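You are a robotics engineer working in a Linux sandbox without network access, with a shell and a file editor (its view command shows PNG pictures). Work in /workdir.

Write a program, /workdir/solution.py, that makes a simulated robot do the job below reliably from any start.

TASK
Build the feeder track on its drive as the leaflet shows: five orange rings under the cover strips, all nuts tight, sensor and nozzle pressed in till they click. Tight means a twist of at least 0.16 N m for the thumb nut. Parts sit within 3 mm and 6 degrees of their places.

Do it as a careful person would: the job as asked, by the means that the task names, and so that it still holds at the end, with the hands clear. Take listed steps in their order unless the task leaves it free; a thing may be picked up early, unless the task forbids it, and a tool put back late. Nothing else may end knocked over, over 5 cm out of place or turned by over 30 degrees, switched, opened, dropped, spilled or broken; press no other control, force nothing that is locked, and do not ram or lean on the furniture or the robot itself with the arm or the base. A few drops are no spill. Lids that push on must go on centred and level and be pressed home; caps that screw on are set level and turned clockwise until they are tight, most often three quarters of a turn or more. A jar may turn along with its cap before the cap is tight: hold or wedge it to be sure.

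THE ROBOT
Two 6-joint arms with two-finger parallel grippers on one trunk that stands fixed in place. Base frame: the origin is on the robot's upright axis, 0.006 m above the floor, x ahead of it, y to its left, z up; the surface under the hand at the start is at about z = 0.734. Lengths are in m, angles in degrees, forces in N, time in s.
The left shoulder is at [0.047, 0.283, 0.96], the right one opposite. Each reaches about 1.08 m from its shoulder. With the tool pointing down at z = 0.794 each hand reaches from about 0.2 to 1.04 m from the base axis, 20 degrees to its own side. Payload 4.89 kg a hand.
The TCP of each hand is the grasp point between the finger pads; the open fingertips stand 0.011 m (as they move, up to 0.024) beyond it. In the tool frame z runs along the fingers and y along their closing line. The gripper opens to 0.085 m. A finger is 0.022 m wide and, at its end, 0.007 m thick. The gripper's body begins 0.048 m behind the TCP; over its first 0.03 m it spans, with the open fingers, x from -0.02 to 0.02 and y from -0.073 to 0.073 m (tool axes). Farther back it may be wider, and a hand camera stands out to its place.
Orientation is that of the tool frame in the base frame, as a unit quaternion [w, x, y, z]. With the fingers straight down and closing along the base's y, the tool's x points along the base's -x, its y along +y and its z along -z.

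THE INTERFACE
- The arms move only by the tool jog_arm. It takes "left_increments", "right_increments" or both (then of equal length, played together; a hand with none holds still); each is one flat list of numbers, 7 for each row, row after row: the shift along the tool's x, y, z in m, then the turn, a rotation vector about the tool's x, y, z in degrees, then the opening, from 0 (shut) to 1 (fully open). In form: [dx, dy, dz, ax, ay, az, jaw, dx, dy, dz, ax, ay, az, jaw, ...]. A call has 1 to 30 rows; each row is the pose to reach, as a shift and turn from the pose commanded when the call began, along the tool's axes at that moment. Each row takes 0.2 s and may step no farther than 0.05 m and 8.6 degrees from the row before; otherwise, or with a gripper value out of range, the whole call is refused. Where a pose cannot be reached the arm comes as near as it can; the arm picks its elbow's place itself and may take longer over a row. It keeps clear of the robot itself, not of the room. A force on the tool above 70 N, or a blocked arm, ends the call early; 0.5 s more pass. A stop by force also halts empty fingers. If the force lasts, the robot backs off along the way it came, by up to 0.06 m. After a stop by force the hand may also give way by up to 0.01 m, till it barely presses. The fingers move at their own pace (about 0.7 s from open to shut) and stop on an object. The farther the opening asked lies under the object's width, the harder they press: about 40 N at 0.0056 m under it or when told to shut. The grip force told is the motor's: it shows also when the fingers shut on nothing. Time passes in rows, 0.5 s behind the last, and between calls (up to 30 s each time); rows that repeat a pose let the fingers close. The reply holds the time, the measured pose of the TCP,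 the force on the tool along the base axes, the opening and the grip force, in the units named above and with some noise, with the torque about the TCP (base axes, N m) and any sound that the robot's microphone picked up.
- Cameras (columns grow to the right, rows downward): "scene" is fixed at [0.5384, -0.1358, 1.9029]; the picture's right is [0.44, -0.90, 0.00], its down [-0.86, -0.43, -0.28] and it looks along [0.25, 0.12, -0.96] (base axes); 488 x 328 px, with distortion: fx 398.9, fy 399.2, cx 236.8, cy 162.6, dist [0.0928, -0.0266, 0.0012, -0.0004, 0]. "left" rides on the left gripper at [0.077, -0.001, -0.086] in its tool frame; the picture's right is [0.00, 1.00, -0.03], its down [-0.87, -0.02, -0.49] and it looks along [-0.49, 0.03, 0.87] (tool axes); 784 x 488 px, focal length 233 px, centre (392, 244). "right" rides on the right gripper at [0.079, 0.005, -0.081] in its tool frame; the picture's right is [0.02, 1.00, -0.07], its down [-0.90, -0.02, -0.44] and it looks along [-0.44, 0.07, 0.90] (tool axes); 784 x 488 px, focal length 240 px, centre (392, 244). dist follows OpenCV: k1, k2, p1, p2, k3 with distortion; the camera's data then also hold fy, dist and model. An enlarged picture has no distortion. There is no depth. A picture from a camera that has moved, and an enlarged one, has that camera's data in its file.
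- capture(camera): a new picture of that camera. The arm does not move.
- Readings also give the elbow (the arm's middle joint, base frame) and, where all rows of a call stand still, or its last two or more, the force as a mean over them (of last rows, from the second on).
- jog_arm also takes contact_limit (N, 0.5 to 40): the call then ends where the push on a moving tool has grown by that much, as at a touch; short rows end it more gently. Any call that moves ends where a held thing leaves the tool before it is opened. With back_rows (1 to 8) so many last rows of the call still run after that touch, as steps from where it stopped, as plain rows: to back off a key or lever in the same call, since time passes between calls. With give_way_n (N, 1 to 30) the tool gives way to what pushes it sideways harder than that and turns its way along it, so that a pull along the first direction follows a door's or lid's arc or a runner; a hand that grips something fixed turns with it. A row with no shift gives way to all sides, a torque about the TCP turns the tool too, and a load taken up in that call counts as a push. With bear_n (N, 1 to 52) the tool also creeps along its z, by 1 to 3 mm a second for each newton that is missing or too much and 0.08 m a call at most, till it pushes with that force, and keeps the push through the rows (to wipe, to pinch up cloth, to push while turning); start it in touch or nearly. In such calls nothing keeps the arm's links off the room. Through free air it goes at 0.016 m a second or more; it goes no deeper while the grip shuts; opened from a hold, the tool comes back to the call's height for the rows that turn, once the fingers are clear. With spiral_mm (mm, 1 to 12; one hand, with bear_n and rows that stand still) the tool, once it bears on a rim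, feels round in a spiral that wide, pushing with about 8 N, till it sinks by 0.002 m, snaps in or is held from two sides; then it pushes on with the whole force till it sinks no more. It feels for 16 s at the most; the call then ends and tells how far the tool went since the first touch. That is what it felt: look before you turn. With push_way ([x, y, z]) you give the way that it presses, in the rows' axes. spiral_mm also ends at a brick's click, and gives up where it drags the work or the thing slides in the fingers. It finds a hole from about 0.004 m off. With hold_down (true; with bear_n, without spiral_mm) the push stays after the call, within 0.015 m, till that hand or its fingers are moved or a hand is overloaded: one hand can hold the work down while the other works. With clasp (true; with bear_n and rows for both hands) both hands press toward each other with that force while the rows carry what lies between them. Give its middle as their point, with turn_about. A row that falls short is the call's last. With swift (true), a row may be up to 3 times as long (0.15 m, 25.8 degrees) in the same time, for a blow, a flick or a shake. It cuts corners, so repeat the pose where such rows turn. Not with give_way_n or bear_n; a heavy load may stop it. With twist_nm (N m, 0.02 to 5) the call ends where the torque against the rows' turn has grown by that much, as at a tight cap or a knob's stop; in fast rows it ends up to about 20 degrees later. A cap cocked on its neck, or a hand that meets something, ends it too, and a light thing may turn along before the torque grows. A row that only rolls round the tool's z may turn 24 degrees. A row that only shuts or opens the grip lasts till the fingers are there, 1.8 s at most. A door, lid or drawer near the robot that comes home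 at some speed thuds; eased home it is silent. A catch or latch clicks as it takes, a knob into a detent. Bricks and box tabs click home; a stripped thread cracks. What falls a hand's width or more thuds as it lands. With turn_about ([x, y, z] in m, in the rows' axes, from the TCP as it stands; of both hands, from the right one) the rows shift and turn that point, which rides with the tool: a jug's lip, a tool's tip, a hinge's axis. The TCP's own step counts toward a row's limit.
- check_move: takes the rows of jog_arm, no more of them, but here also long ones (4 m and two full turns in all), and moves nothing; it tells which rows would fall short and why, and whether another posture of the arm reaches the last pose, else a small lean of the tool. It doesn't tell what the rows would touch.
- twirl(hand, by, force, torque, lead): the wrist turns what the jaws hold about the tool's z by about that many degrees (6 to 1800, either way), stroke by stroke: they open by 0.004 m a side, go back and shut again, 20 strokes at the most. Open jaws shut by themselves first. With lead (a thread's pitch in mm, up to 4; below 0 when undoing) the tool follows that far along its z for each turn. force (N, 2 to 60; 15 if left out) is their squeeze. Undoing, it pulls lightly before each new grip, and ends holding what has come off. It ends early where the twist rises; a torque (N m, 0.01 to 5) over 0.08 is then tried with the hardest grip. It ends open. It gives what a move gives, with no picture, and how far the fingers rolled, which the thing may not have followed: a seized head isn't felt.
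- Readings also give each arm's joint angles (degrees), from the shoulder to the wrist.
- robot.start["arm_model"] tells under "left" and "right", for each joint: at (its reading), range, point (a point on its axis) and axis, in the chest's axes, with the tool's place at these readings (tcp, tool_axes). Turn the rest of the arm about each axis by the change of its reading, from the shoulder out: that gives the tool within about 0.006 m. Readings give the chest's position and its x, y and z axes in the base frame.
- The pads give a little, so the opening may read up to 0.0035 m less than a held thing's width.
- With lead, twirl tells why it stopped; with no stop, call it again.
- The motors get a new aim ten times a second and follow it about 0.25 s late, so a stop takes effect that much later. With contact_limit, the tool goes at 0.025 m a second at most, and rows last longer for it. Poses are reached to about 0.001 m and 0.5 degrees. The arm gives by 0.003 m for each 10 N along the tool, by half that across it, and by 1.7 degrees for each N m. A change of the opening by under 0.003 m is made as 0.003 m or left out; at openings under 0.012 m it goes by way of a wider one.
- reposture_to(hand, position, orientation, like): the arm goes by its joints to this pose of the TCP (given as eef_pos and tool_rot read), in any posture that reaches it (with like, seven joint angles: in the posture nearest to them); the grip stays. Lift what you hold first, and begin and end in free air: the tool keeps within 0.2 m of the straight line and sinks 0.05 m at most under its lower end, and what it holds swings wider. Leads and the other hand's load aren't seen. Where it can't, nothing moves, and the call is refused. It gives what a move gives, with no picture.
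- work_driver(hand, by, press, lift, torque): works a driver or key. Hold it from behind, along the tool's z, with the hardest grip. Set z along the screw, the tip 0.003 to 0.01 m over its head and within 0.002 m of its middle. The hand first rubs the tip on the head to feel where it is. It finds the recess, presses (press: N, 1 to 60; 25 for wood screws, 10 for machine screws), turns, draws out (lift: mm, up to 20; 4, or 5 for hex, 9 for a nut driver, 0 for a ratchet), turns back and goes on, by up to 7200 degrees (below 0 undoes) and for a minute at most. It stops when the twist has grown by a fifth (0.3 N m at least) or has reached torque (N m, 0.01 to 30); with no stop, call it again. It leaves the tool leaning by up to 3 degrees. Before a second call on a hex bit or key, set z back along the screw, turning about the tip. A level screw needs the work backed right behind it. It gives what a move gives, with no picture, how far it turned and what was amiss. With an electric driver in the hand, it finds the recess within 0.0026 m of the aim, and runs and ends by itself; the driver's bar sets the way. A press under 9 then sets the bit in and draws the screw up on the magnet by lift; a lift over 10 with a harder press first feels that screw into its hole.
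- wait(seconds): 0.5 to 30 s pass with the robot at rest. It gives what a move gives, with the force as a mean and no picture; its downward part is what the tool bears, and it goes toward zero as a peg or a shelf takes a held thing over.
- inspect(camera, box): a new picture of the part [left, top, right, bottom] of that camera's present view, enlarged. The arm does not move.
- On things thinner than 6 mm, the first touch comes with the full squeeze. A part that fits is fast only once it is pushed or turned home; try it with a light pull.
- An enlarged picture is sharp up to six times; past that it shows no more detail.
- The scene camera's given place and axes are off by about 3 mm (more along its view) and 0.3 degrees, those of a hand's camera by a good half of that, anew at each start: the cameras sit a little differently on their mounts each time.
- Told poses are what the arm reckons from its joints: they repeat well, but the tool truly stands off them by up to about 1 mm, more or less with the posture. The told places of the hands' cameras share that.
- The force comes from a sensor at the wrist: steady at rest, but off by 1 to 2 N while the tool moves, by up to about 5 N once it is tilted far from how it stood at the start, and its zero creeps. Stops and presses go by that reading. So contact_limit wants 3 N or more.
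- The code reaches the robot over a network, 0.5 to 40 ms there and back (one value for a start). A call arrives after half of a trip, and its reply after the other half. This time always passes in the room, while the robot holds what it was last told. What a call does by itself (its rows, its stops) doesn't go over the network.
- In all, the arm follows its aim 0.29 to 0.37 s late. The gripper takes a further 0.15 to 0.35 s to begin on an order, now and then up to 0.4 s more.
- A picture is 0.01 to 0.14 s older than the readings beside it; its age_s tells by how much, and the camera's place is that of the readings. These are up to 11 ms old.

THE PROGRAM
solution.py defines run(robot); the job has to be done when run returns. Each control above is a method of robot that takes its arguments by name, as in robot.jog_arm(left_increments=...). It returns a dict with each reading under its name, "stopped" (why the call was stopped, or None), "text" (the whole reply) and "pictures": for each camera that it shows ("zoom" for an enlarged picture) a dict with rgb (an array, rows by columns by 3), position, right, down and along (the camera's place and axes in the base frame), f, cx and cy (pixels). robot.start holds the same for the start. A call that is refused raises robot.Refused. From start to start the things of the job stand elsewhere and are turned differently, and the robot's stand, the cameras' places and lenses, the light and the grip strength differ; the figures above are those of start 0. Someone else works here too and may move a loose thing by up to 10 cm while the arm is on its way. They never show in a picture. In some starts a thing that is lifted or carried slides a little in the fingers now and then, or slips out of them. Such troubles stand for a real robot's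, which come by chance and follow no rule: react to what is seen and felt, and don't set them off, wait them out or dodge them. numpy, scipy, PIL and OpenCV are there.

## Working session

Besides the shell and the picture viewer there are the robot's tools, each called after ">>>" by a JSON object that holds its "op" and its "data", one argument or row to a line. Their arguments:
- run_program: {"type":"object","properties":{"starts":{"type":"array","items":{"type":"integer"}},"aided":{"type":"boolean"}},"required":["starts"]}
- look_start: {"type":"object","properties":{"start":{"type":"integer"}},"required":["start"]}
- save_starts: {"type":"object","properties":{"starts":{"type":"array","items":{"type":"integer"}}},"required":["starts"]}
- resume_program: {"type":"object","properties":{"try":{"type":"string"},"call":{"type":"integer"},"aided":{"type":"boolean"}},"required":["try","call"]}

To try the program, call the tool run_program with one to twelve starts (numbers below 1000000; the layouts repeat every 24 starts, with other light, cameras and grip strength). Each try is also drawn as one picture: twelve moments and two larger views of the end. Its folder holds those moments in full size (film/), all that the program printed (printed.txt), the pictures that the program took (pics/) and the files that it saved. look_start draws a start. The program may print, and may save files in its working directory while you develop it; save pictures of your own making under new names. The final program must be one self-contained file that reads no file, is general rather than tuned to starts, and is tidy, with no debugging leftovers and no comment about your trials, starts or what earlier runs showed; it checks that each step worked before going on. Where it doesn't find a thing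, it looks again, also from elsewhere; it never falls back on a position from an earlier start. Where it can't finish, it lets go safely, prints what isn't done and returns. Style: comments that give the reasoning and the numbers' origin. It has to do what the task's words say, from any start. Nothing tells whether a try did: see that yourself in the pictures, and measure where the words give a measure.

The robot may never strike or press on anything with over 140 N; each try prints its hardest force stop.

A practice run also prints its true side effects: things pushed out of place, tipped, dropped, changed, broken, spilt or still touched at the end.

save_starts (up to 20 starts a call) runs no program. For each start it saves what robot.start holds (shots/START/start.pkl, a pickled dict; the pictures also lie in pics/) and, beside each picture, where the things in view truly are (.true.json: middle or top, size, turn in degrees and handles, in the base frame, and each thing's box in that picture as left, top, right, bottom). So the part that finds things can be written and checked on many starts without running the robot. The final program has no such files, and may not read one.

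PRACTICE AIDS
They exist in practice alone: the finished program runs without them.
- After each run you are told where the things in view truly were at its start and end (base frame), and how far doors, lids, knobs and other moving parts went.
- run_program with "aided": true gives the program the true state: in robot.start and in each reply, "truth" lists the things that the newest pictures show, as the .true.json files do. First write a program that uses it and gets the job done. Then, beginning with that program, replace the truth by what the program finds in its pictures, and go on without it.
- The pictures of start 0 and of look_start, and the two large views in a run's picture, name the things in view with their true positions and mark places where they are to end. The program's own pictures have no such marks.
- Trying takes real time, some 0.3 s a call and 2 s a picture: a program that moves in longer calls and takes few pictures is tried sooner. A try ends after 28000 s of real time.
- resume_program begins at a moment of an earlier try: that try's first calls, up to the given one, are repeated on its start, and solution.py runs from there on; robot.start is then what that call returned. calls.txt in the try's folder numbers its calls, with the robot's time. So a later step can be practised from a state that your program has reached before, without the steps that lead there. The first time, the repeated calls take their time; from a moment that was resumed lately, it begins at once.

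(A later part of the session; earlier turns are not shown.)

```bash
cd /workdir && ls -la . src dev && wc -l src/*.py && cat build.sh && cat src/10_geometry.py src/20_shapes.py src/25_parts.py
```

```text
.:
total 120
drwxr-xr-x  9 agent agent  4096 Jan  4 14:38 .
drwxr-xr-x 22 root  root   4096 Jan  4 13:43 ..
-rwxr-xr-x  1 agent agent   331 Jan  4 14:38 build.sh
drwxr-xr-x  2 agent agent  4096 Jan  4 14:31 data
drwxr-xr-x  2 agent agent  4096 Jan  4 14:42 dev
drwxr-xr-x  2 agent agent  4096 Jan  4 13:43 pics
drwxr-xr-x 33 agent agent  4096 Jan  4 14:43 runs
drwxr-xr-x 34 agent agent  4096 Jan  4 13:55 shots
-rw-r--r--  1 agent agent 80603 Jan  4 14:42 solution.py
drwxr-xr-x  2 agent agent  4096 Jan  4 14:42 src
drwxr-xr-x  3 agent agent  4096 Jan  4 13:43 start0

dev:
total 64
drwxr-xr-x 2 agent agent 4096 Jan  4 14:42 .
drwxr-xr-x 9 agent agent 4096 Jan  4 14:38 ..
-rw-r--r-- 1 agent agent 1906 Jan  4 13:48 base0.py
-rw-r--r-- 1 agent agent 2245 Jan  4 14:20 det.py
-rw-r--r-- 1 agent agent 4513 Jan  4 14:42 devhooks.py
-rw-r--r-- 1 agent agent 4339 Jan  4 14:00 dims.py
-rw-r--r-- 1 agent agent 3167 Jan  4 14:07 fingers.py
-rw-r--r-- 1 agent agent 1168 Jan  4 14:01 hand0.py
-rw-r--r-- 1 agent agent 3133 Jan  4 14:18 lib.py
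-rw-r--r-- 1 agent agent  638 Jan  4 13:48 mont.py
-rw-r--r-- 1 agent agent  975 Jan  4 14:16 mounts.py
-rw-r--r-- 1 agent agent 1161 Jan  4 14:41 plans.py
-rw-r--r-- 1 agent agent  168 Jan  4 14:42 t_run.py
-rw-r--r-- 1 agent agent  255 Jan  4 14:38 t_survey.py

src:
total 104
drwxr-xr-x 2 agent agent  4096 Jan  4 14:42 .
drwxr-xr-x 9 agent agent  4096 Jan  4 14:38 ..
-rw-r--r-- 1 agent agent  2329 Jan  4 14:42 10_geometry.py
-rw-r--r-- 1 agent agent  5494 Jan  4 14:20 20_shapes.py
-rw-r--r-- 1 agent agent  5331 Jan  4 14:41 25_parts.py
-rw-r--r-- 1 agent agent 14349 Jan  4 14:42 30_vision.py
-rw-r--r-- 1 agent agent  1701 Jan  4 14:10 35_relief.py
-rw-r--r-- 1 agent agent 10490 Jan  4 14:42 40_arm.py
-rw-r--r-- 1 agent agent 13168 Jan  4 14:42 50_survey.py
-rw-r--r-- 1 agent agent  8884 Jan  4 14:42 60_scene.py
-rw-r--r-- 1 agent agent  7091 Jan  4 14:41 70_grips.py
-rw-r--r-- 1 agent agent  7085 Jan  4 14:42 80_builder.py
   98 src/10_geometry.py
  110 src/20_shapes.py
   94 src/25_parts.py
  287 src/30_vision.py
   43 src/35_relief.py
  210 src/40_arm.py
  249 src/50_survey.py
  162 src/60_scene.py
  124 src/70_grips.py
  117 src/80_builder.py
 1494 total
#!/bin/bash
# ./build.sh [extra dev file] : development build;  ./build.sh final : tidy build
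cd /workdir
if [ "$1" = final ]; then cat src/*.py | grep -v '#DEV' > solution.py; else cat src/*.py dev/devhooks.py "$@" > solution.py; fi
python3 -c "exec(compile(open('solution.py').read(),'solution.py','exec'))" && wc -l solution.py
import collections
import copy
import functools
import itertools

import cv2
import numpy as np
from scipy import ndimage
from scipy.spatial.transform import Rotation

MM = 0.001
X, Y, Z = np.eye(3)


# ----------------------------------------------------------------------------------------------
# Poses: 4 x 4 matrices; lengths in m, angles in degrees
# ----------------------------------------------------------------------------------------------

def pose(rotation=np.eye(3), place=(0, 0, 0)):
    T = np.eye(4)
    T[:3, :3], T[:3, 3] = rotation, place
    return T


def shift(*place):
    return pose(place=np.ravel(place))


def turn(axis, degrees):
    x, y, z = axis
    K = np.array([[0, -z, y], [z, 0, -x], [-y, x, 0]])
    a = np.radians(degrees)
    return pose(np.eye(3) + np.sin(a) * K + (1 - np.cos(a)) * K @ K)


def inverse(T):
    return pose(T[:3, :3].T, -T[:3, :3].T @ T[:3, 3])


def apply(T, points):
    return np.asarray(points) @ T[:3, :3].T + T[:3, 3]


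def unit(v):
    return v / np.maximum(np.linalg.norm(v, axis=-1, keepdims=True), 1e-12)


def dot(a, b):
    return (a * b).sum(-1)


def angle(a, b):
    return float(np.degrees(np.arccos(np.clip(unit(a) @ unit(b), -1, 1))))


def heading(v):
    return float(np.degrees(np.arctan2(v[1], v[0])))


def wrap(degrees):
    return (degrees + 180) % 360 - 180


def rotation_vector(T):
    return Rotation.from_matrix(T[:3, :3]).as_rotvec(degrees=True)


def rotation_by(vector):
    size = np.linalg.norm(vector)
    return turn(unit(np.asarray(vector, float)), size)


def apart(A, B):
    """Distance and angle between two poses."""
    cosine = (np.trace(A[:3, :3].T @ B[:3, :3]) - 1) / 2
    return np.linalg.norm(A[:3, 3] - B[:3, 3]), np.degrees(np.arccos(np.clip(cosine, -1, 1)))


def between(A, B, share):
    T = A @ rotation_by(share * rotation_vector(inverse(A) @ B))
    T[:3, 3] = A[:3, 3] + share * (B[:3, 3] - A[:3, 3])
    return T


def swing(a, b):
    """The shortest turn that takes direction a to direction b."""
    axis = np.cross(a, b)
    if np.linalg.norm(axis) < 1e-9:
        axis = np.cross(a, X if abs(a[0]) < 0.9 else Y)
    return turn(unit(axis), angle(a, b))


def about(point, rotation):
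    return shift(point) @ rotation @ shift(-np.asarray(point))


def raised(T, height):
    return shift(0, 0, height) @ T


# ----------------------------------------------------------------------------------------------
# Shapes: stacks of prisms and cylinders along z, and the edges that a camera sees of them
# ----------------------------------------------------------------------------------------------

class Prism:
    """A convex outline (anticlockwise) drawn out from z0 to z1."""

    def __init__(self, outline, z0, z1, is_round=False):
        self.outline, self.z0, self.z1, self.is_round = np.array(outline, float), z0, z1, is_round
        self.sides = np.roll(self.outline, -1, 0) - self.outline
        self.normals = unit(np.c_[self.sides[:, 1], -self.sides[:, 0]])
        self.middle = self.outline.mean(0)
        self.corners = np.array([[x, y, z] for z in (z0, z1) for x, y in self.outline])
        self.planes = np.vstack([np.c_[self.normals, np.zeros(len(self.normals))], Z, -Z])
        self.offsets = np.r_[(self.normals * self.outline).sum(1), z1, -z0]
        counts = [1 if is_round else self.samples(np.linalg.norm(s)) for s in self.sides]
        self.side_of = np.repeat(np.arange(len(counts)), counts)
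        share = np.concatenate([self.spread(n) for n in counts])
        self.rim = self.outline[self.side_of] + share[:, None] * self.sides[self.side_of]

    @staticmethod
    def samples(length):
        return int(np.clip(length / (2.1 * MM), 3, 32))

    @staticmethod
    def spread(count):
        return 0.04 + 0.92 * (np.arange(count) + 0.5) / count

    def edges(self, eye):
        """Points on all edges, their directions, and how many of their two faces the eye sees."""
        facing = self.planes @ eye > self.offsets
        along = np.c_[unit(self.sides)[self.side_of], np.zeros(len(self.rim))]
        points = [np.c_[self.rim, np.full(len(self.rim), z)] for z in (self.z1, self.z0)]
        directions = [along, along]
        faces = [facing[self.side_of].astype(int) + cap for cap in facing[-2:]]
        if self.is_round:
            radius = np.linalg.norm(self.rim[0] - self.middle)
            to_eye = eye[:2] - self.middle
            cosine = radius / max(np.linalg.norm(to_eye), 1e-9)
            a = np.arctan2(to_eye[1], to_eye[0]) + np.arccos(min(cosine, 1)) * np.array([-1, 1])
            posts, seen = self.middle + radius * np.c_[np.cos(a), np.sin(a)], [cosine < 1] * 2
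        else:
            posts, seen = self.outline, facing[:-2].astype(int) + np.roll(facing[:-2], 1)
        zs = self.z0 + (self.z1 - self.z0) * self.spread(self.samples(self.z1 - self.z0))
        points.append(np.c_[np.repeat(posts, len(zs), 0), np.tile(zs, len(posts))])
        directions.append(np.tile(Z, (len(points[-1]), 1)))
        faces.append(np.repeat(seen, len(zs)))
        return np.vstack(points), np.vstack(directions), np.concatenate(faces)

    def depth(self, points):
        """How far points lie outside (below 0: inside)."""
        return (points @ self.planes.T - self.offsets).max(-1)

    def hides(self, points, eye, skin=0.15 * MM):
        room = self.offsets - skin - points @ self.planes.T
        rate = (eye - points) @ self.planes.T
        cut = room / np.where(np.abs(rate) < 1e-12, 1e-12, rate)
        enters = np.where(rate < 0, cut, 0).max(1)
        leaves = np.where(rate >= 0, cut, 1).min(1)
        return np.maximum(enters, 0) < np.minimum(leaves, 1)


def box(length, width, z0, z1, x=0.0, y=0.0):
    corners = np.array([[-1, -1], [1, -1], [1, 1], [-1, 1]]) * [length / 2, width / 2]
    return Prism(corners + [x, y], z0, z1)


def disc(diameter, z0, z1, x=0.0, y=0.0):
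    count = 20 if diameter < 9 * MM else 40
    a = np.arange(count) * 2 * np.pi / count
    radius = diameter / 2 / np.cos(np.pi / count)
    return Prism(radius * np.c_[np.cos(a), np.sin(a)] + [x, y], z0, z1, is_round=True)


class Shape:
    def __init__(self, solids, holes=()):
        self.solids, self.holes = list(solids), list(holes)
        self.corners = np.vstack([s.corners for s in self.solids])
        self.low, self.high = self.corners.min(0), self.corners.max(0)
        self.middle, self.size = (self.low + self.high) / 2, self.high - self.low
        self.is_long = self.size[0] > 0.1
        volumes = [cv2.contourArea(np.float32(s.outline)) * (s.z1 - s.z0) for s in self.solids]
        self.centroid = np.average([s.corners.mean(0) for s in self.solids], 0, volumes)
        self.skin = np.vstack([self.corners] + [np.c_[s.rim, np.full(len(s.rim), z)]
                                                for s in self.solids for z in (s.z0, s.z1)])

    def edges(self, eye):
        """The edge points in plain sight of the eye, and their directions (shape's frame)."""
        points, directions = [], []
        for solid in self.solids:
            p, d, faces = solid.edges(eye)
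            seen = faces > 0
            for other in self.solids:
                if other is not solid and seen.any():
                    seen[seen] = ~other.hides(p[seen], eye)
            points.append(p[seen])
            directions.append(d[seen])
        for hole in self.holes:
            p, d, _ = hole.edges(eye)
            n = len(hole.rim)
            mouth = slice(0, n) if eye[2] > hole.z1 else slice(n, 2 * n)
            p, d = p[mouth], d[mouth]
            seen = np.full(n, abs(unit(eye - p[0])[2]) > 0.25)
            for solid in self.solids:
                seen &= ~solid.hides(p, eye)
            points.append(p[seen])
            directions.append(d[seen])
        return np.vstack(points), np.vstack(directions)


# ----------------------------------------------------------------------------------------------
# The kit. Sizes are in mm, measured in close pictures from several sides; the whole kit comes
# some percent larger or smaller, which the drive and the bed tell.
# ----------------------------------------------------------------------------------------------

STUDS = [(x, y) for y in (23.1, -23.1) for x in (50, -50)]
SOCKET_X = 94           # the bed's square sockets; STOP is at +x, AIR at -x
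STUD_HEIGHT, DRIVE_HEIGHT = 30.5, 78

# For each kind: how many there are; its colour and the share of its outline that has it at least;
# how well a true match scores; after how many degrees round z it looks the same (0: round); and
# the ways it can lie, as turns away from upright.
Kind = collections.namedtuple("Kind", "count colour share likeness period lies")
UPRIGHT, ON_SIDE, UPSIDE_DOWN = (X, 0), (X, 90), (X, 180)
KINDS = {
    "big rack": Kind(1, "wood", 0.45, 0.55, 180, [UPRIGHT]),
    "ring rack": Kind(1, "wood", 0.45, 0.7, 180, [UPRIGHT]),
    "bed": Kind(1, "grey", 0.8, 0.9, 180, [UPRIGHT]),
    "holder": Kind(1, "grey", 0.7, 0.85, 180, [UPRIGHT, ON_SIDE]),
    "rail": Kind(2, "green", 0.7, 0.9, 180, [UPRIGHT, ON_SIDE]),
    "strip": Kind(2, "grey", 0.8, 0.85, 360, [UPRIGHT, (X, 133), (X, -90)]),
    "stop": Kind(1, "red", 0.6, 0.85, 180, [UPRIGHT, ON_SIDE, (Y, 90), (X, 39), UPSIDE_DOWN]),
    "air": Kind(1, "blue", 0.6, 0.85, 180, [UPRIGHT, ON_SIDE, (Y, 90), (X, 39), UPSIDE_DOWN]),
    "ring": Kind(5, "orange", 0.25, 0.93, 0, [UPRIGHT, UPSIDE_DOWN]),
    "nut": Kind(4, "brass", 0.45, 0.93, 0, [UPRIGHT, ON_SIDE, (X, 51), UPSIDE_DOWN]),
    "nozzle": Kind(1, "brass", 0.4, 0.74, 0, [UPRIGHT, (X, 93), (X, 75), UPSIDE_DOWN]),
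    "sensor": Kind(1, "dark", 0.35, 0.76, 0, [UPRIGHT, (X, 94), (X, 81), UPSIDE_DOWN]),
}


@functools.lru_cache(None)
def kit_shape(kind, scale):
    """A thing's shape. Parts stand on z = 0 as built in; the drive has its top there."""
    k = scale * MM

    def slab(*sizes):
        return box(*np.multiply(sizes, k))

    def rod(*sizes):
        return disc(*np.multiply(sizes, k))

    def block(bore):
        return [slab(19.8, 31.7, 8, 30), slab(11.8, 11.8, 0.3, 8)], [rod(bore, 15, 30)]

    def rack(length, width, batten, aside, short):
        return [slab(length, width, 0, 6)] + [slab(length - short, batten, 6, 14.5, 0, y)
                                              for y in (-aside, aside)], []

    return Shape(*{
        "drive": lambda: ([slab(167.5, 53.9, -11, 0), slab(223.2, 91.2, -DRIVE_HEIGHT, -70.5)]
                          + [rod(5, 0, STUD_HEIGHT, x, y) for x, y in STUDS], []),
        "drive body": lambda: ([slab(180, 52, -70, -11)]
                               + [rod(9, -70.5, -65, x, y) for x in (-103, 103) for y in (-37, 37)], []),
        "bed": lambda: ([slab(229.5, 59, 0, 8)],
                        [rod(5.8, 0, 8, x, y) for x, y in STUDS]
                        + [slab(12.6, 12.6, 0, 8, x) for x in (-SOCKET_X, SOCKET_X)]),
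        "rail": lambda: ([slab(215.5, 12.8, 0, 9)], [rod(5.8, 0, 9, x) for x in (-50, 50)]),
        "strip": lambda: ([slab(159.4, 16.8, 0, 3), slab(27.8, 2.8, 3, 17.8, 0, 7)],
                          [rod(5.8, 0, 3, x, 2) for x in (-50, 50)]),
        "stop": lambda: block(12.3),
        "air": lambda: block(8.3),
        "ring": lambda: ([rod(31.9, 0, 4.5), rod(29.5, 4.5, 6.9)], [rod(22.8, 0, 6.9)]),
        "nut": lambda: ([rod(21.6, 6, 16.6), rod(11.8, 0, 6)], [rod(5.5, 0, 16.6)]),
        "sensor": lambda: ([rod(11.8, 0.3, 14), rod(17.8, 14, 19), rod(13.8, 19, 37.9),
                            rod(9, 37.9, 42.7)], []),
        "nozzle": lambda: ([rod(7.9, 0.4, 14), rod(17, 14, 22), rod(13.8, 22, 35.8),
                            rod(12, 35.8, 38.7)], []),
        "holder": lambda: ([slab(220, 48, 0, 18)], []),
        "big rack": lambda: rack(278, 191, 9.5, 28.8, 0),
        "ring rack": lambda: rack(254, 48, 5, 8, 12),
        # The leaflet leans back at 62 degrees from its foot at y = 0: steps that enclose it.
        "leaflet": lambda: ([slab(470, 320 - 20 * n, 0, 20 * n + 25, 0, 155) for n in range(15)], []),
    }[kind]())


# A step of the leaflet: the part, its place and turn on the drive, the height at which its foot
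# meets what guides it, and the thing to aim by.
Step = collections.namedtuple("Step", "name kind place yaw entry guide")
STEPS = [
    Step("bed", "bed", (0, 0, 0), 0, STUD_HEIGHT, "drive"),
    Step("far rail", "rail", (0, 23.1, 8), 0, STUD_HEIGHT, "drive"),
    Step("near rail", "rail", (0, -23.1, 8), 0, STUD_HEIGHT, "drive"),
    Step("stop block", "stop", (SOCKET_X, 0, 0), 0, 9, "bed"),
    # The rings' places are 33 apart; half a millimetre more gives each some room to drop in.
    *(Step(f"ring {n + 1}", "ring", (33.5 * (2 - n), 0, 8), 0, 17, "bed") for n in range(5)),
    Step("air block", "air", (-SOCKET_X, 0, 0), 0, 9, "bed"),
    Step("far cover strip", "strip", (0, 21.1, 17), 0, STUD_HEIGHT, "drive"),
    Step("near cover strip", "strip", (0, -21.1, 17), 180, STUD_HEIGHT, "drive"),
    *(Step(f"thumb nut {n + 1}", "nut", (x, y, 20), 0, STUD_HEIGHT, "drive") for n, (x, y) in enumerate(STUDS)),
    Step("nozzle", "nozzle", (-SOCKET_X, 0, 16), 0, 30, "air"),
    Step("sensor", "sensor", (SOCKET_X, 0, 16), 0, 30, "stop"),
]
```

```bash
cd /workdir && cat src/30_vision.py src/35_relief.py
```

```text
# ----------------------------------------------------------------------------------------------
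# The gripper's shape, and pictures
# ----------------------------------------------------------------------------------------------

FULL_OPENING = 0.085


def fingertip(opening):
    """How far the tips stand beyond the TCP: they swing on a 57 mm link, 11 mm out when open."""
    return 0.011 + np.sqrt(0.0571 ** 2 - (opening / 2 - 0.0054) ** 2) - 0.0434


def gripper_pieces(opening):
    """Convex pieces of the hand as (half width along x, outline in y and z of the tool)."""
    y, z = opening / 2, fingertip(opening)
    finger = [
        (0.011, [(y, z), (y, z - 0.038), (y + 0.0075, z - 0.038), (y + 0.0075, z)]),
        (0.008, [(y + 0.007, z - 0.004), (y + 0.007, z - 0.040), (y + 0.015, z - 0.040),
                 (y + 0.015, z - 0.013), (y + 0.012, z - 0.004)]),
        (0.0195, [(y + 0.002, z - 0.043), (0.006, -0.076), (0.020, -0.083), (y + 0.015, z - 0.053),
                  (y + 0.013, z - 0.045), (y + 0.007, z - 0.042)]),
        (0.014, [(y + 0.008, z - 0.044), (0.030, -0.090), (y + 0.031, z - 0.100),
                 (y + 0.031, z - 0.054), (y + 0.026, z - 0.051)])]
    mirrored = [(half, [(-a, b) for a, b in outline[::-1]]) for half, outline in finger]
    palm = [(0.018, [(-0.020, -0.048), (-0.040, -0.075), (0.040, -0.075), (0.020, -0.048)]),
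            (0.035, [(-0.020, -0.061), (-0.043, -0.150), (0.043, -0.150), (0.020, -0.061)])]
    return finger + mirrored + palm


class View:
    """A picture with its camera's pose and, for a hand camera, the tool's pose and the hand."""

    def __init__(self, picture, camera, tool=None, hand=None):
        self.rgb = np.ascontiguousarray(picture["rgb"][..., :3], np.uint8)
        self.f, self.centre = picture["f"], np.array([picture["cx"], picture["cy"]]) - 0.5
        self.size = np.array(self.rgb.shape[1::-1])
        self.camera, self.tool, self.hand = camera, tool, hand
        # The root evens out contrast between the dark and the bright parts of a picture.
        self.tone = cv2.GaussianBlur(np.sqrt(self.rgb.astype(np.float32) + 10) * 22, (0, 0), 0.8)
        self.hidden, self.step_maps = np.zeros(self.rgb.shape[:2], np.uint8), {}
        if tool is not None:
            for half, outline in gripper_pieces(hand.opening):
                corners = [(x, y, max(z, -0.085)) for x in (-half, half) for y, z in outline]
                self.paint(self.hidden, apply(tool, corners))
            self.hidden = self.grown(self.hidden, 1.2 * MM * self.f / 0.11 + 1)

    @property
    def eye(self):
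        return self.camera[:3, 3]

    def maps(self):
        """How well each pixel suits each colour (0..1), with the grey table as the white point."""
        balanced = cv2.GaussianBlur(self.rgb.astype(np.float32), (0, 0), 1) / np.float32(self.hand.grey)
        hue, saturation, value = cv2.split(cv2.cvtColor(balanced, cv2.COLOR_RGB2HSV))
        hue = (hue + 60) % 360 - 60

        def band(values, *corners):
            return np.interp(values, corners, [0, 1, 1, 0][:len(corners)]).astype(np.float32)

        return {"red": band(hue, -30, -18, 9, 16) * band(saturation, 0.25, 0.45),
                "orange": band(hue, 8, 16, 32, 40) * band(saturation, 0.35, 0.75),
                "wood": band(hue, 10, 18, 40, 50) * band(saturation, 0.12, 0.28),
                "brass": band(hue, 29, 38, 60, 72) * band(saturation + (hue - 38) / 50, 0.3, 0.6)
                * band(saturation, 0.1, 0.22),
                "green": band(hue, 120, 140, 175, 190) * band(saturation, 0.12, 0.28),
                "blue": band(hue, 190, 205, 235, 250) * band(saturation, 0.25, 0.45),
                "grey": 1 - band(saturation, 0.15, 0.3),
                "pale": (1 - band(saturation, 0.2, 0.35)) * band(value, 1.1, 1.35),
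                "dark": (1 - band(saturation, 0.25, 0.45)) * (1 - band(value, 0.45, 0.85))}

    def from_tool(self):
        """The same view with the tool's frame for a base frame."""
        view = copy.copy(self)
        view.camera = inverse(self.tool) @ self.camera
        return view

    @staticmethod
    def grown(mask, pixels):
        size = 2 * int(round(pixels)) + 1
        return cv2.dilate(mask, cv2.getStructuringElement(cv2.MORPH_ELLIPSE, (size, size)))

    def project(self, points):
        local = (points - self.eye) @ self.camera[:3, :3]
        return self.f * local[..., :2] / np.maximum(local[..., 2:], 0.005) + self.centre

    def rays(self, pixels):
        flat = (np.asarray(pixels, float) - self.centre) / self.f
        return unit(flat @ self.camera[:3, :2].T + self.camera[:3, 2])

    def at_height(self, pixels, z):
        rays = self.rays(pixels)
        return self.eye + rays * (z - self.eye[2]) / np.minimum(rays[..., 2:], -1e-3)

    def pixel_size(self, point):
        return max((point - self.eye) @ self.camera[:3, 2], 0.01) / self.f

    def paint(self, mask, corners):
        hull = cv2.convexHull(np.round(8 * self.project(corners)).astype(np.int32))
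        cv2.fillConvexPoly(mask, hull, 1, shift=3)

    def silhouette(self, thing):
        mask = np.zeros_like(self.hidden)
        for solid in thing.shape.solids:
            self.paint(mask, apply(thing.T, solid.corners))
        return mask

    def shows(self, pixels, border=3):
        inside = ((pixels >= border) & (pixels <= self.size - 1 - border)).all(-1)
        at = np.clip(np.round(pixels).astype(int), 0, self.size - 1)
        return inside & (self.hidden[at[..., 1], at[..., 0]] == 0)

    @staticmethod
    def read(image, pixels):
        pixels = pixels.astype(np.float32)
        return cv2.remap(image, pixels[..., 0], pixels[..., 1], cv2.INTER_LINEAR,
                         borderMode=cv2.BORDER_REPLICATE)

    def rough_steps(self, points, normals, near):
        """Clarity of the colour steps within about a millimetre of edge points, for quick searches."""
        shrink = int(np.ceil(0.6 * MM / self.pixel_size(near)))
        if shrink not in self.step_maps:
            steps = colour_steps(cv2.blur(self.tone, (shrink, shrink))[::shrink, ::shrink])
            self.step_maps[shrink] = np.array([cv2.blur(cv2.dilate(steps_toward(steps, degrees), None), (3, 3))
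                                               for degrees in range(0, 180, 15)])
        ways = np.round(np.degrees(np.arctan2(normals[:, 1], normals[:, 0])) / 15).astype(int) % 12
        at = (np.clip(self.project(points) + shrink / 2, 0, self.size - 1) / shrink).astype(int)
        return self.step_maps[shrink][ways, at[..., 1], at[..., 0]]

    def contrast(self, pixels, normals, reach):
        """Strength of the colour step across each edge point, for offsets -reach .. reach."""
        steps = np.arange(-reach - 1, reach + 2)
        line = pixels[:, None] + steps[None, :, None] * normals[:, None]
        aside = 1.5 * normals[:, None, ::-1] * [1, -1]
        left, middle, right = (self.read(self.tone, line + k * aside) for k in (-1, 0, 1))
        mean = (left + middle + right) / 3
        across = np.linalg.norm(mean[:, 2:] - mean[:, :-2], axis=-1) / 2
        along = np.linalg.norm(right - left, axis=-1)[:, 1:-1] / 3
        return np.maximum(across - along, 0) * self.shows(line[:, 1:-1], 1)


# ----------------------------------------------------------------------------------------------
# Fitting a shape's edges to pictures
# ----------------------------------------------------------------------------------------------

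FAINT_EDGE = 2.5    # grey levels a pixel: just above the grain
CLEAR_EDGE = 8.0


def edges_in(view, shape, T, blockers=()):
    """Edge points of a posed shape that a view shows: base frame, pixels and pixel normals."""
    points, directions = shape.edges(apply(np.linalg.inv(T), view.eye))
    points, directions = apply(T, points), directions @ T[:3, :3].T
    pixels = view.project(points)
    along = view.project(points + 1e-5 * directions) - pixels
    seen = view.shows(pixels)
    seen &= np.abs((unit(points - view.eye) * directions).sum(1)) < 0.97
    for other in blockers:
        back = inverse(other.T)
        for solid in other.shape.solids:
            seen &= ~solid.hides(apply(back, points), apply(back, view.eye), -0.3 * MM)
    return points[seen], pixels[seen], unit(along[seen, ::-1] * [1, -1])


def nearest_steps(view, pixels, normals, reach):
    """For each edge point the offset to the likeliest colour step, and how clear that is (0..1)."""
    n = int(np.ceil(reach)) + 1
    strength = view.contrast(pixels, normals, n)
    before, here, after = strength[:, :-2], strength[:, 1:-1], strength[:, 2:]
    offsets = np.arange(-n + 1, n)
    peaks = (here >= before) & (here > after) & (here > FAINT_EDGE) & (before > 0) & (after > 0)
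    merit = peaks * np.sqrt(here) * np.exp(-(offsets / reach) ** 2)
    rows, best = np.arange(len(pixels)), merit.argmax(1)
    a, b, c = before[rows, best], here[rows, best], after[rows, best]
    offset = offsets[best] + 0.5 * (a - c) / np.minimum(a - 2 * b + c, -1e-6) * peaks[rows, best]
    return offset, peaks[rows, best] * np.minimum(b / CLEAR_EDGE, 1)


def settle_edges(edges_of, views, x, sigmas, reaches):
    """Gauss-Newton on the distances between model edges and colour steps, searching ever nearer.

    edges_of(view, x) gives pixels, normals and the pixels' change along the normals with x.
    x starts from and is held to its given value by sigmas."""
    start, prior = x.copy(), 1 / np.square(sigmas)
    for reach in reaches:
        matrix, right = np.diag(prior), prior * (start - x)
        for view in views:
            pixels, normals, slopes, pixel = edges_of(view, x)
            if len(pixels) < 3:
                continue
            span = max(reach * MM / pixel, 1.5)
            offsets, weights = nearest_steps(view, pixels, normals, span)
            # Neighbouring points share their errors, so each counts as good to 0.4 mm only.
            weights = weights / (1 + (2 * offsets / span) ** 2) ** 2 / (1 + (0.4 * MM / pixel) ** 2)
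            matrix += slopes.T @ (slopes * weights[:, None])
            right += slopes.T @ (offsets * weights)
        x = x + np.linalg.solve(matrix, right)
    return x


def pad_edges():
    """Edges of the open pads (22 x 37.5 mm: 1.5 mm of rubber on 5 mm of metal), tool frame."""
    points, directions = [], []
    y, z = 42.65, 11.0
    lines = [((11, y + 1.5, z - 35), (11, y + 1.5, z - 6)),
             ((11, y + 6.5, z - 35), (11, y + 6.5, z - 12)),
             ((11, y + 2, z - 37.5), (11, y + 6, z - 37.5)),
             ((-6, y, z), (6, y, z)),
             ((-11, y, z - 35), (-11, y, z - 6))]
    for (a, b), side in itertools.product(lines, (-1, 1)):
        line = np.linspace(a, b, 20) * [MM, side * MM, MM]
        points.append(line)
        directions.append(np.tile(unit(line[-1] - line[0]), (20, 1)))
    return np.vstack(points), np.vstack(directions)


def true_mount(pictures, told):
    """A hand camera is told up to 4 mm off; its own fingers in the pictures show where it sits."""
    points, directions = pad_edges()

    def mount(x):
        return told @ shift(x[:3] * MM) @ rotation_by(x[3:])

    def edges_of(view, x):
        def seen(x, points):
            view.camera = mount(x)
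            return view.project(points)
        pixels = seen(x, points)
        normals = unit((seen(x, points + 1e-5 * directions) - pixels)[:, ::-1] * [1, -1])
        slopes = [((seen(x + d, points) - pixels) * normals).sum(1) / 1e-3 for d in 1e-3 * np.eye(6)]
        return pixels, normals, np.transpose(slopes), 0.11 / view.f

    # The pads' edges lie close together, so a coarse search over the camera's place comes first.
    views = [View(picture, told) for picture in pictures]
    trials = np.mgrid[-6:6.1:0.5, -6:7.1:0.5, -11:11.1:1].reshape(3, -1).T
    local = apply(inverse(told), points) - trials[:, None] * MM
    merit = 0
    for view in views:
        normals = edges_of(view, np.zeros(6))[1]
        pixels = view.f * local[..., :2] / local[..., 2:] + view.centre
        soft = cv2.GaussianBlur(view.tone.mean(-1), (0, 0), 2.5)
        slope = sum(view.read(slopes, pixels) * n for slopes, n in zip(np.gradient(soft)[::-1], normals.T))
        merit = merit + np.minimum(np.abs(slope), 4).sum(1)
    x = settle_edges(edges_of, views, np.r_[trials[np.argmax(merit)], 0, 0, 0],
                     [2, 2, 3, 0.15, 0.15, 0.15], (1, 0.8, 0.6, 0.4, 0.3, 0.3))
    return mount(x)


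def fit(shape, T, views, reaches, sigmas=(10, 10, 10, 10, 10, 10), frame=np.eye(3), blockers=(),
        size_sigma=1e-4):
    """Refines a pose. sigmas: how far it may be off, in mm and degrees along the frame's axes.

    With size_sigma (percent) the size is fitted too; the pose's axes then have that length."""
    middle = apply(T, shape.middle)

    def posed(x):
        change = rotation_by(frame @ x[3:6]) @ pose(np.eye(3) * (1 + x[6] / 100))
        return shift(frame @ x[:3] * MM) @ about(middle, change) @ T

    def edges_of(view, x):
        points, pixels, normals = edges_in(view, shape, posed(x), blockers)
        axes = view.camera[:3, :3]
        outward = (normals * (pixels - view.centre)).sum(1, keepdims=True) / view.f
        pull = (normals @ axes[:, :2].T - outward * axes[:, 2]) * view.f
        pull /= (points - view.eye) @ axes[:, 2:]
        lever = points - middle - frame @ x[:3] * MM
        slopes = np.c_[pull @ frame * MM, np.radians(np.cross(lever, pull) @ frame),
                       (lever * pull).sum(1) / 100]
        return pixels, normals, slopes, view.pixel_size(middle)

    return posed(settle_edges(edges_of, views, np.zeros(7), [*sigmas, size_sigma], reaches))


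def edge_score(shape, T, views, tolerance, blockers=()):
    """The share of a posed shape's edges that have a colour step within the tolerance (mm)."""
    found, count = 0.0, 0
    for view in views:
        _, pixels, normals = edges_in(view, shape, T, blockers)
        if len(pixels):
            span = max(tolerance * MM / view.pixel_size(T[:3, 3]), 1.3)
            n = int(np.ceil(span))
            clear = np.clip((view.contrast(pixels, normals, n) - 0.6 * FAINT_EDGE) / CLEAR_EDGE, 0, 1)
            found += (clear * np.exp(-0.5 * (np.arange(-n, n + 1) / span) ** 2)).max(1).sum()
            count += len(pixels)
    return found / (count + 15)


# ----------------------------------------------------------------------------------------------
# What stands in the way
# ----------------------------------------------------------------------------------------------

class Thing:
    def __init__(self, kind, scale, T):
        self.kind, self.scale, self.T = kind, scale, T
        self.shape = kit_shape(kind, scale)

    @property
    def middle(self):
        return apply(self.T, self.shape.middle)

    @property
    def corners(self):
        return apply(self.T, self.shape.corners)

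    def at(self, T):
        return Thing(self.kind, self.scale, T)


class Relief:
    """The height of the table and the things on it, each grown sideways by a margin."""

    CORNER, CELLS = np.array([0.2, -1.0]), np.array([1200, 2000])      # one cell a millimetre

    def __init__(self, table, things, margin):
        self.heights = np.full(self.CELLS[::-1], table, np.float32)
        solids = [apply(thing.T, solid.corners) for thing in things for solid in thing.shape.solids]
        for corners in sorted(solids, key=lambda c: c[:, 2].max()):
            hull = cv2.convexHull(np.round(8 * (corners[:, :2] - self.CORNER) / MM).astype(np.int32))
            top = float(corners[:, 2].max())
            cv2.fillConvexPoly(self.heights, hull, top, shift=3)
            cv2.polylines(self.heights, [hull], True, top, max(round(2 * margin / MM), 1), shift=3)

    def under(self, points):
        cells = np.clip(np.round((points[..., :2] - self.CORNER) / MM).astype(int), 0, self.CELLS - 1)
        return self.heights[cells[..., 1], cells[..., 0]]

    def headroom(self, points):
        return float((points[:, 2] - self.under(points)).min())
```

```bash
cd /workdir && cat src/40_arm.py
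```

```text
# ----------------------------------------------------------------------------------------------
# The arms
# ----------------------------------------------------------------------------------------------

# Link sizes, from robot.start["arm_model"] turned back to zero readings. The left arm is the
# mirror image of the right one.
ARM_BASE = np.array([0.06, -0.42, 0.96])
UPPER_ARM, FOREARM, WRIST_ASIDE, WRIST_AHEAD, HAND_LENGTH = 0.425, 0.392, 0.134, 0.100, 0.242
LONGEST_STRETCH = 0.812     # upper arm and forearm with 13 degrees left in the elbow
MIRROR = np.diag([1.0, -1, 1, 1])
POINTING_DOWN = pose(np.diag([-1.0, 1, -1]))


class Posture:
    """The elbow-up posture of an arm for a tool pose, or for an array of them."""

    def __init__(self, side, T):
        self.flip = MIRROR if side == "left" else np.eye(4)
        x, y, z, place = np.moveaxis((self.flip @ T @ self.flip)[..., :3, :], -1, 0)
        self.wrist = place - HAND_LENGTH * z - ARM_BASE
        radius = np.maximum(np.linalg.norm(self.wrist[..., :2], axis=-1), WRIST_ASIDE + 0.01)
        base = np.arctan2(self.wrist[..., 1], self.wrist[..., 0]) - np.arcsin(WRIST_ASIDE / radius)
        self.ahead = np.stack([np.cos(base), np.sin(base), 0 * base], -1)
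        aside = self.ahead[..., [1, 0, 2]] * [-1, 1, 1]
        self.bend = np.degrees(np.arccos(np.clip(dot(z, aside), -1, 1)))
        self.roll = self.flip[1, 1] * np.degrees(np.arctan2(dot(x, aside), dot(y, aside)))
        nod = np.arctan2(-dot(z, self.ahead), -z[..., 2])
        self.out = dot(self.wrist, self.ahead) - WRIST_AHEAD * np.cos(nod)
        self.up = self.wrist[..., 2] + WRIST_AHEAD * np.sin(nod)
        self.stretch = np.hypot(self.out, self.up)
        self.outward = self.ahead @ self.flip[:3, :3]

    def feasible(self, spare=0.0):
        return ((0.3 < self.stretch) & (self.stretch < LONGEST_STRETCH - spare)
                & (abs(self.bend - 90) < 62) & (abs(self.roll) < 170))

    def joints(self):
        """The wrist's two ends, the forearm's end and the elbow."""
        opening = np.arccos(min((UPPER_ARM ** 2 + self.stretch ** 2 - FOREARM ** 2)
                                / (2 * UPPER_ARM * self.stretch), 1))
        lean = np.arctan2(self.out, self.up) - opening
        in_plane = [(dot(self.wrist, self.ahead), self.wrist[2]), (self.out, self.up),
                    (UPPER_ARM * np.sin(lean), UPPER_ARM * np.cos(lean))]
        return apply(self.flip, ARM_BASE + [self.wrist, *(a * self.ahead + b * Z for a, b in in_plane)])


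def camera_pose(picture):
    u, _, vt = np.linalg.svd(np.transpose([picture[k] for k in ("right", "down", "along")]))
    return pose(u @ vt, picture["position"])


def attitude(direction, yaw):
    """The tool pointing down and turned by yaw, then swung to point along the direction."""
    return swing(-Z, direction) @ turn(Z, yaw) @ POINTING_DOWN


def yaw_of(T):
    return heading((swing(T[:3, 2], -Z) @ T @ POINTING_DOWN)[:3, 0])


def leaning(way, degrees):
    """Straight down, leant toward a level direction."""
    return np.sin(np.radians(degrees)) * way - np.cos(np.radians(degrees)) * Z


@functools.lru_cache(None)
def hand_skin(opening_mm):
    """Points on the fingers and on the rest of the hand with its camera, in the tool's frame."""
    def skin(half, outline, spacing, x=0.0):
        ring = np.vstack([np.linspace(a, b, int(np.hypot(*np.subtract(a, b)) / spacing) + 1, False)
                          for a, b in zip(outline, outline[1:] + outline[:1])])
        return np.array([(x + dx, y, z) for y, z in ring
                         for dx in np.linspace(-half, half, int(2 * half / spacing) + 2)])

    pieces = gripper_pieces(opening_mm * MM)
    fingers = [skin(half, outline, 4 * MM) for half, outline in pieces if half < 0.012]
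    rest = [skin(half, outline, 12 * MM) for half, outline in pieces if half >= 0.012]
    camera = [(-0.028, -0.068), (-0.028, -0.13), (0.028, -0.13), (0.028, -0.068)]
    return np.vstack(fingers), np.vstack(rest + [skin(0.034, camera, 12 * MM, 0.082)])


def arm_skin(side, T):
    """Points on the underside of the wrist and the forearm, whose housings are 60 mm in radius."""
    joints = [apply(T, [0, 0, -0.19]), *Posture(side, T).joints()]
    spine = np.vstack([np.linspace(a, b, 6) for a, b in zip(joints, joints[1:])])
    ball = unit(np.array([(x, y, z) for x in (-1, 0, 1) for y in (-1, 0, 1) for z in (-1.5, -0.3)]))
    return (spine[:, None] + 0.06 * ball).reshape(-1, 3)


def paced(waypoints, stride):
    """Rows along a path, at most a stride and 8 degrees apart, with a soft start and end."""
    lengths = [max(d / stride, a / 8, 1e-6) for d, a in map(apart, waypoints, waypoints[1:])]
    marks = np.r_[0, np.cumsum(lengths)]
    count = np.arange(1, int(marks[-1]) + 4)
    speeds = np.minimum(np.minimum(count, count[::-1]) / 2.5, 1)
    places = np.interp(np.cumsum(speeds) / speeds.sum() * marks[-1], marks, np.arange(len(marks)))
    legs = np.minimum(places.astype(int), len(lengths) - 1)
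    return [between(waypoints[k], waypoints[k + 1], at - k) for k, at in zip(legs, places)]


class Trouble(Exception):
    """A step did not work out."""


class Hand:
    """One arm with its gripper and camera. pose is what it reads, aim what it was last told."""

    def __init__(self, robot, side):
        self.robot, self.side = robot, side
        self.note(robot.start)
        self.aim, self.jaw = self.pose, FULL_OPENING
        self.lens = robot.start["pictures"][side]
        self.mount = self.told_mount = inverse(self.pose) @ camera_pose(self.lens)
        self.grey = None        # how this camera shows the table
        self.load = None        # the thing in the fingers, posed in the tool's frame

    def note(self, reply):
        w, x, y, z = reply[self.side + "_tool_rot"]
        self.pose = pose(Rotation.from_quat([x, y, z, w]).as_matrix(), reply[self.side + "_eef_pos"])
        self.opening = reply[self.side + "_grip_width"]
        self.force = np.array(reply[self.side + "_contact_force"])
        self.moment = np.array(reply[self.side + "_moment"])
        self.reply = reply

    def play(self, rows, **options):
        """Runs poses as rows; tells whether they ran to their end."""
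        for first in range(0, len(rows), 30):
            batch = rows[first:first + 30]
            numbers = [float(n) for step in inverse(self.aim) @ np.array(batch)
                       for n in (*step[:3, 3], *rotation_vector(step), self.jaw / FULL_OPENING)]
            self.note(self.robot.jog_arm(**{self.side + "_increments": numbers}, **options))
            self.aim = batch[-1]
            # After a stop, or short of a pose, the robot counts on from where it got to.
            distance, degrees = apart(self.pose, self.aim)
            if self.reply["stopped"] or distance > 0.004 or degrees > 2:
                self.aim = self.pose
                return False
        return True

    def move(self, *waypoints, stride=0.04, **options):
        rows = paced([self.aim, *waypoints], stride)
        return self.play(rows + rows[-1:], **options)

    def home_in(self, T, tolerance=0.15 * MM):
        """The joints stick a little, so the aim is set off by what the reading lacks."""
        for _ in range(6):
            distance, degrees = apart(self.pose, T)
            log("  home", mmd(inverse(T) @ self.pose))  #DEV
            if distance < tolerance and degrees < 0.2:
                return
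            self.move(T @ inverse(self.pose) @ self.aim, stride=0.01)

    def lower(self, depth, limit=4):
        """Goes straight down until it meets something; tells whether it went all the way."""
        return self.move(raised(self.aim, -depth), stride=0.003, contact_limit=limit)

    def grip(self, opening):
        self.jaw = float(np.clip(opening, 0, FULL_OPENING))
        self.play([self.aim] * 2)

    def enlarge(self, points):
        """An enlarged picture that holds the points (tool frame) as far as the camera sees them."""
        size = np.array(self.lens["rgb"].shape[1::-1])
        local = apply(inverse(self.told_mount), points)
        pixels = self.lens["f"] * local[:, :2] / np.maximum(local[:, 2:], 0.005)
        pixels = np.clip(pixels + [self.lens["cx"], self.lens["cy"]], 0, size)
        half = size * max((np.ptp(pixels, axis=0) / size).max(), 1 / 6) / 2     # sharp up to 6 times
        middle = np.clip((pixels.min(0) + pixels.max(0)) / 2, half, size - half)
        corners = [int(round(n)) for n in (*(middle - half), *(middle + half))]
        return self.robot.inspect(camera=self.side, box=corners)["pictures"]["zoom"]

    def finger_pictures(self):
        return [self.enlarge([(x, y * side, z) for x in (-0.017, 0.017) for y in (0.035, 0.057)
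                              for z in (-0.032, 0.017)]) for side in (-1, 1)]

    def view(self, points, margin):
        """A picture of the points (base frame) with a margin round them."""
        around = margin * np.vstack([np.eye(3), -np.eye(3)])
        local = apply(inverse(self.pose), np.reshape(points, (-1, 1, 3)) + around).reshape(-1, 3)
        picture = self.enlarge(local)
        tool = camera_pose(picture) @ inverse(self.told_mount)
        return View(picture, tool @ self.mount, tool, self)

    def reaches(self, T):
        return Posture(self.side, T).feasible()

    def within_reach(self, T):
        """The pose, drawn toward the shoulder as far as need be."""
        for _ in range(3):
            posture = Posture(self.side, T)
            T = shift(-max(posture.stretch - LONGEST_STRETCH, 0) * posture.outward) @ T
        return T

    def skin(self, T):
        points = list(hand_skin(round(max(self.jaw, self.opening) / MM)))
        if self.load:
            points.append(apply(self.load.T, self.load.shape.skin))
        return np.vstack([apply(T, np.vstack(points)), arm_skin(self.side, T)])

    def sweep(self, A, B):
        """Poses from A to B, turning the way round that keeps the wrist inside its range."""
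        rolled = Posture(self.side, B).roll - Posture(self.side, A).roll
        yaw = yaw_of(A)
        by = min(wrap(yaw_of(B) - yaw) + np.array([-360, 0, 360]), key=lambda by: abs(by + rolled))
        count = int(max(apart(A, B)[0] / 0.015, abs(by) / 7, angle(A[:3, 2], B[:3, 2]) / 4)) + 2
        return [shift(A[:3, 3] + share * (B[:3, 3] - A[:3, 3]))
                @ attitude(unit(A[:3, 2] + share * (B[:3, 2] - A[:3, 2])), yaw + share * by)
                for share in np.linspace(0, 1, count)]
```

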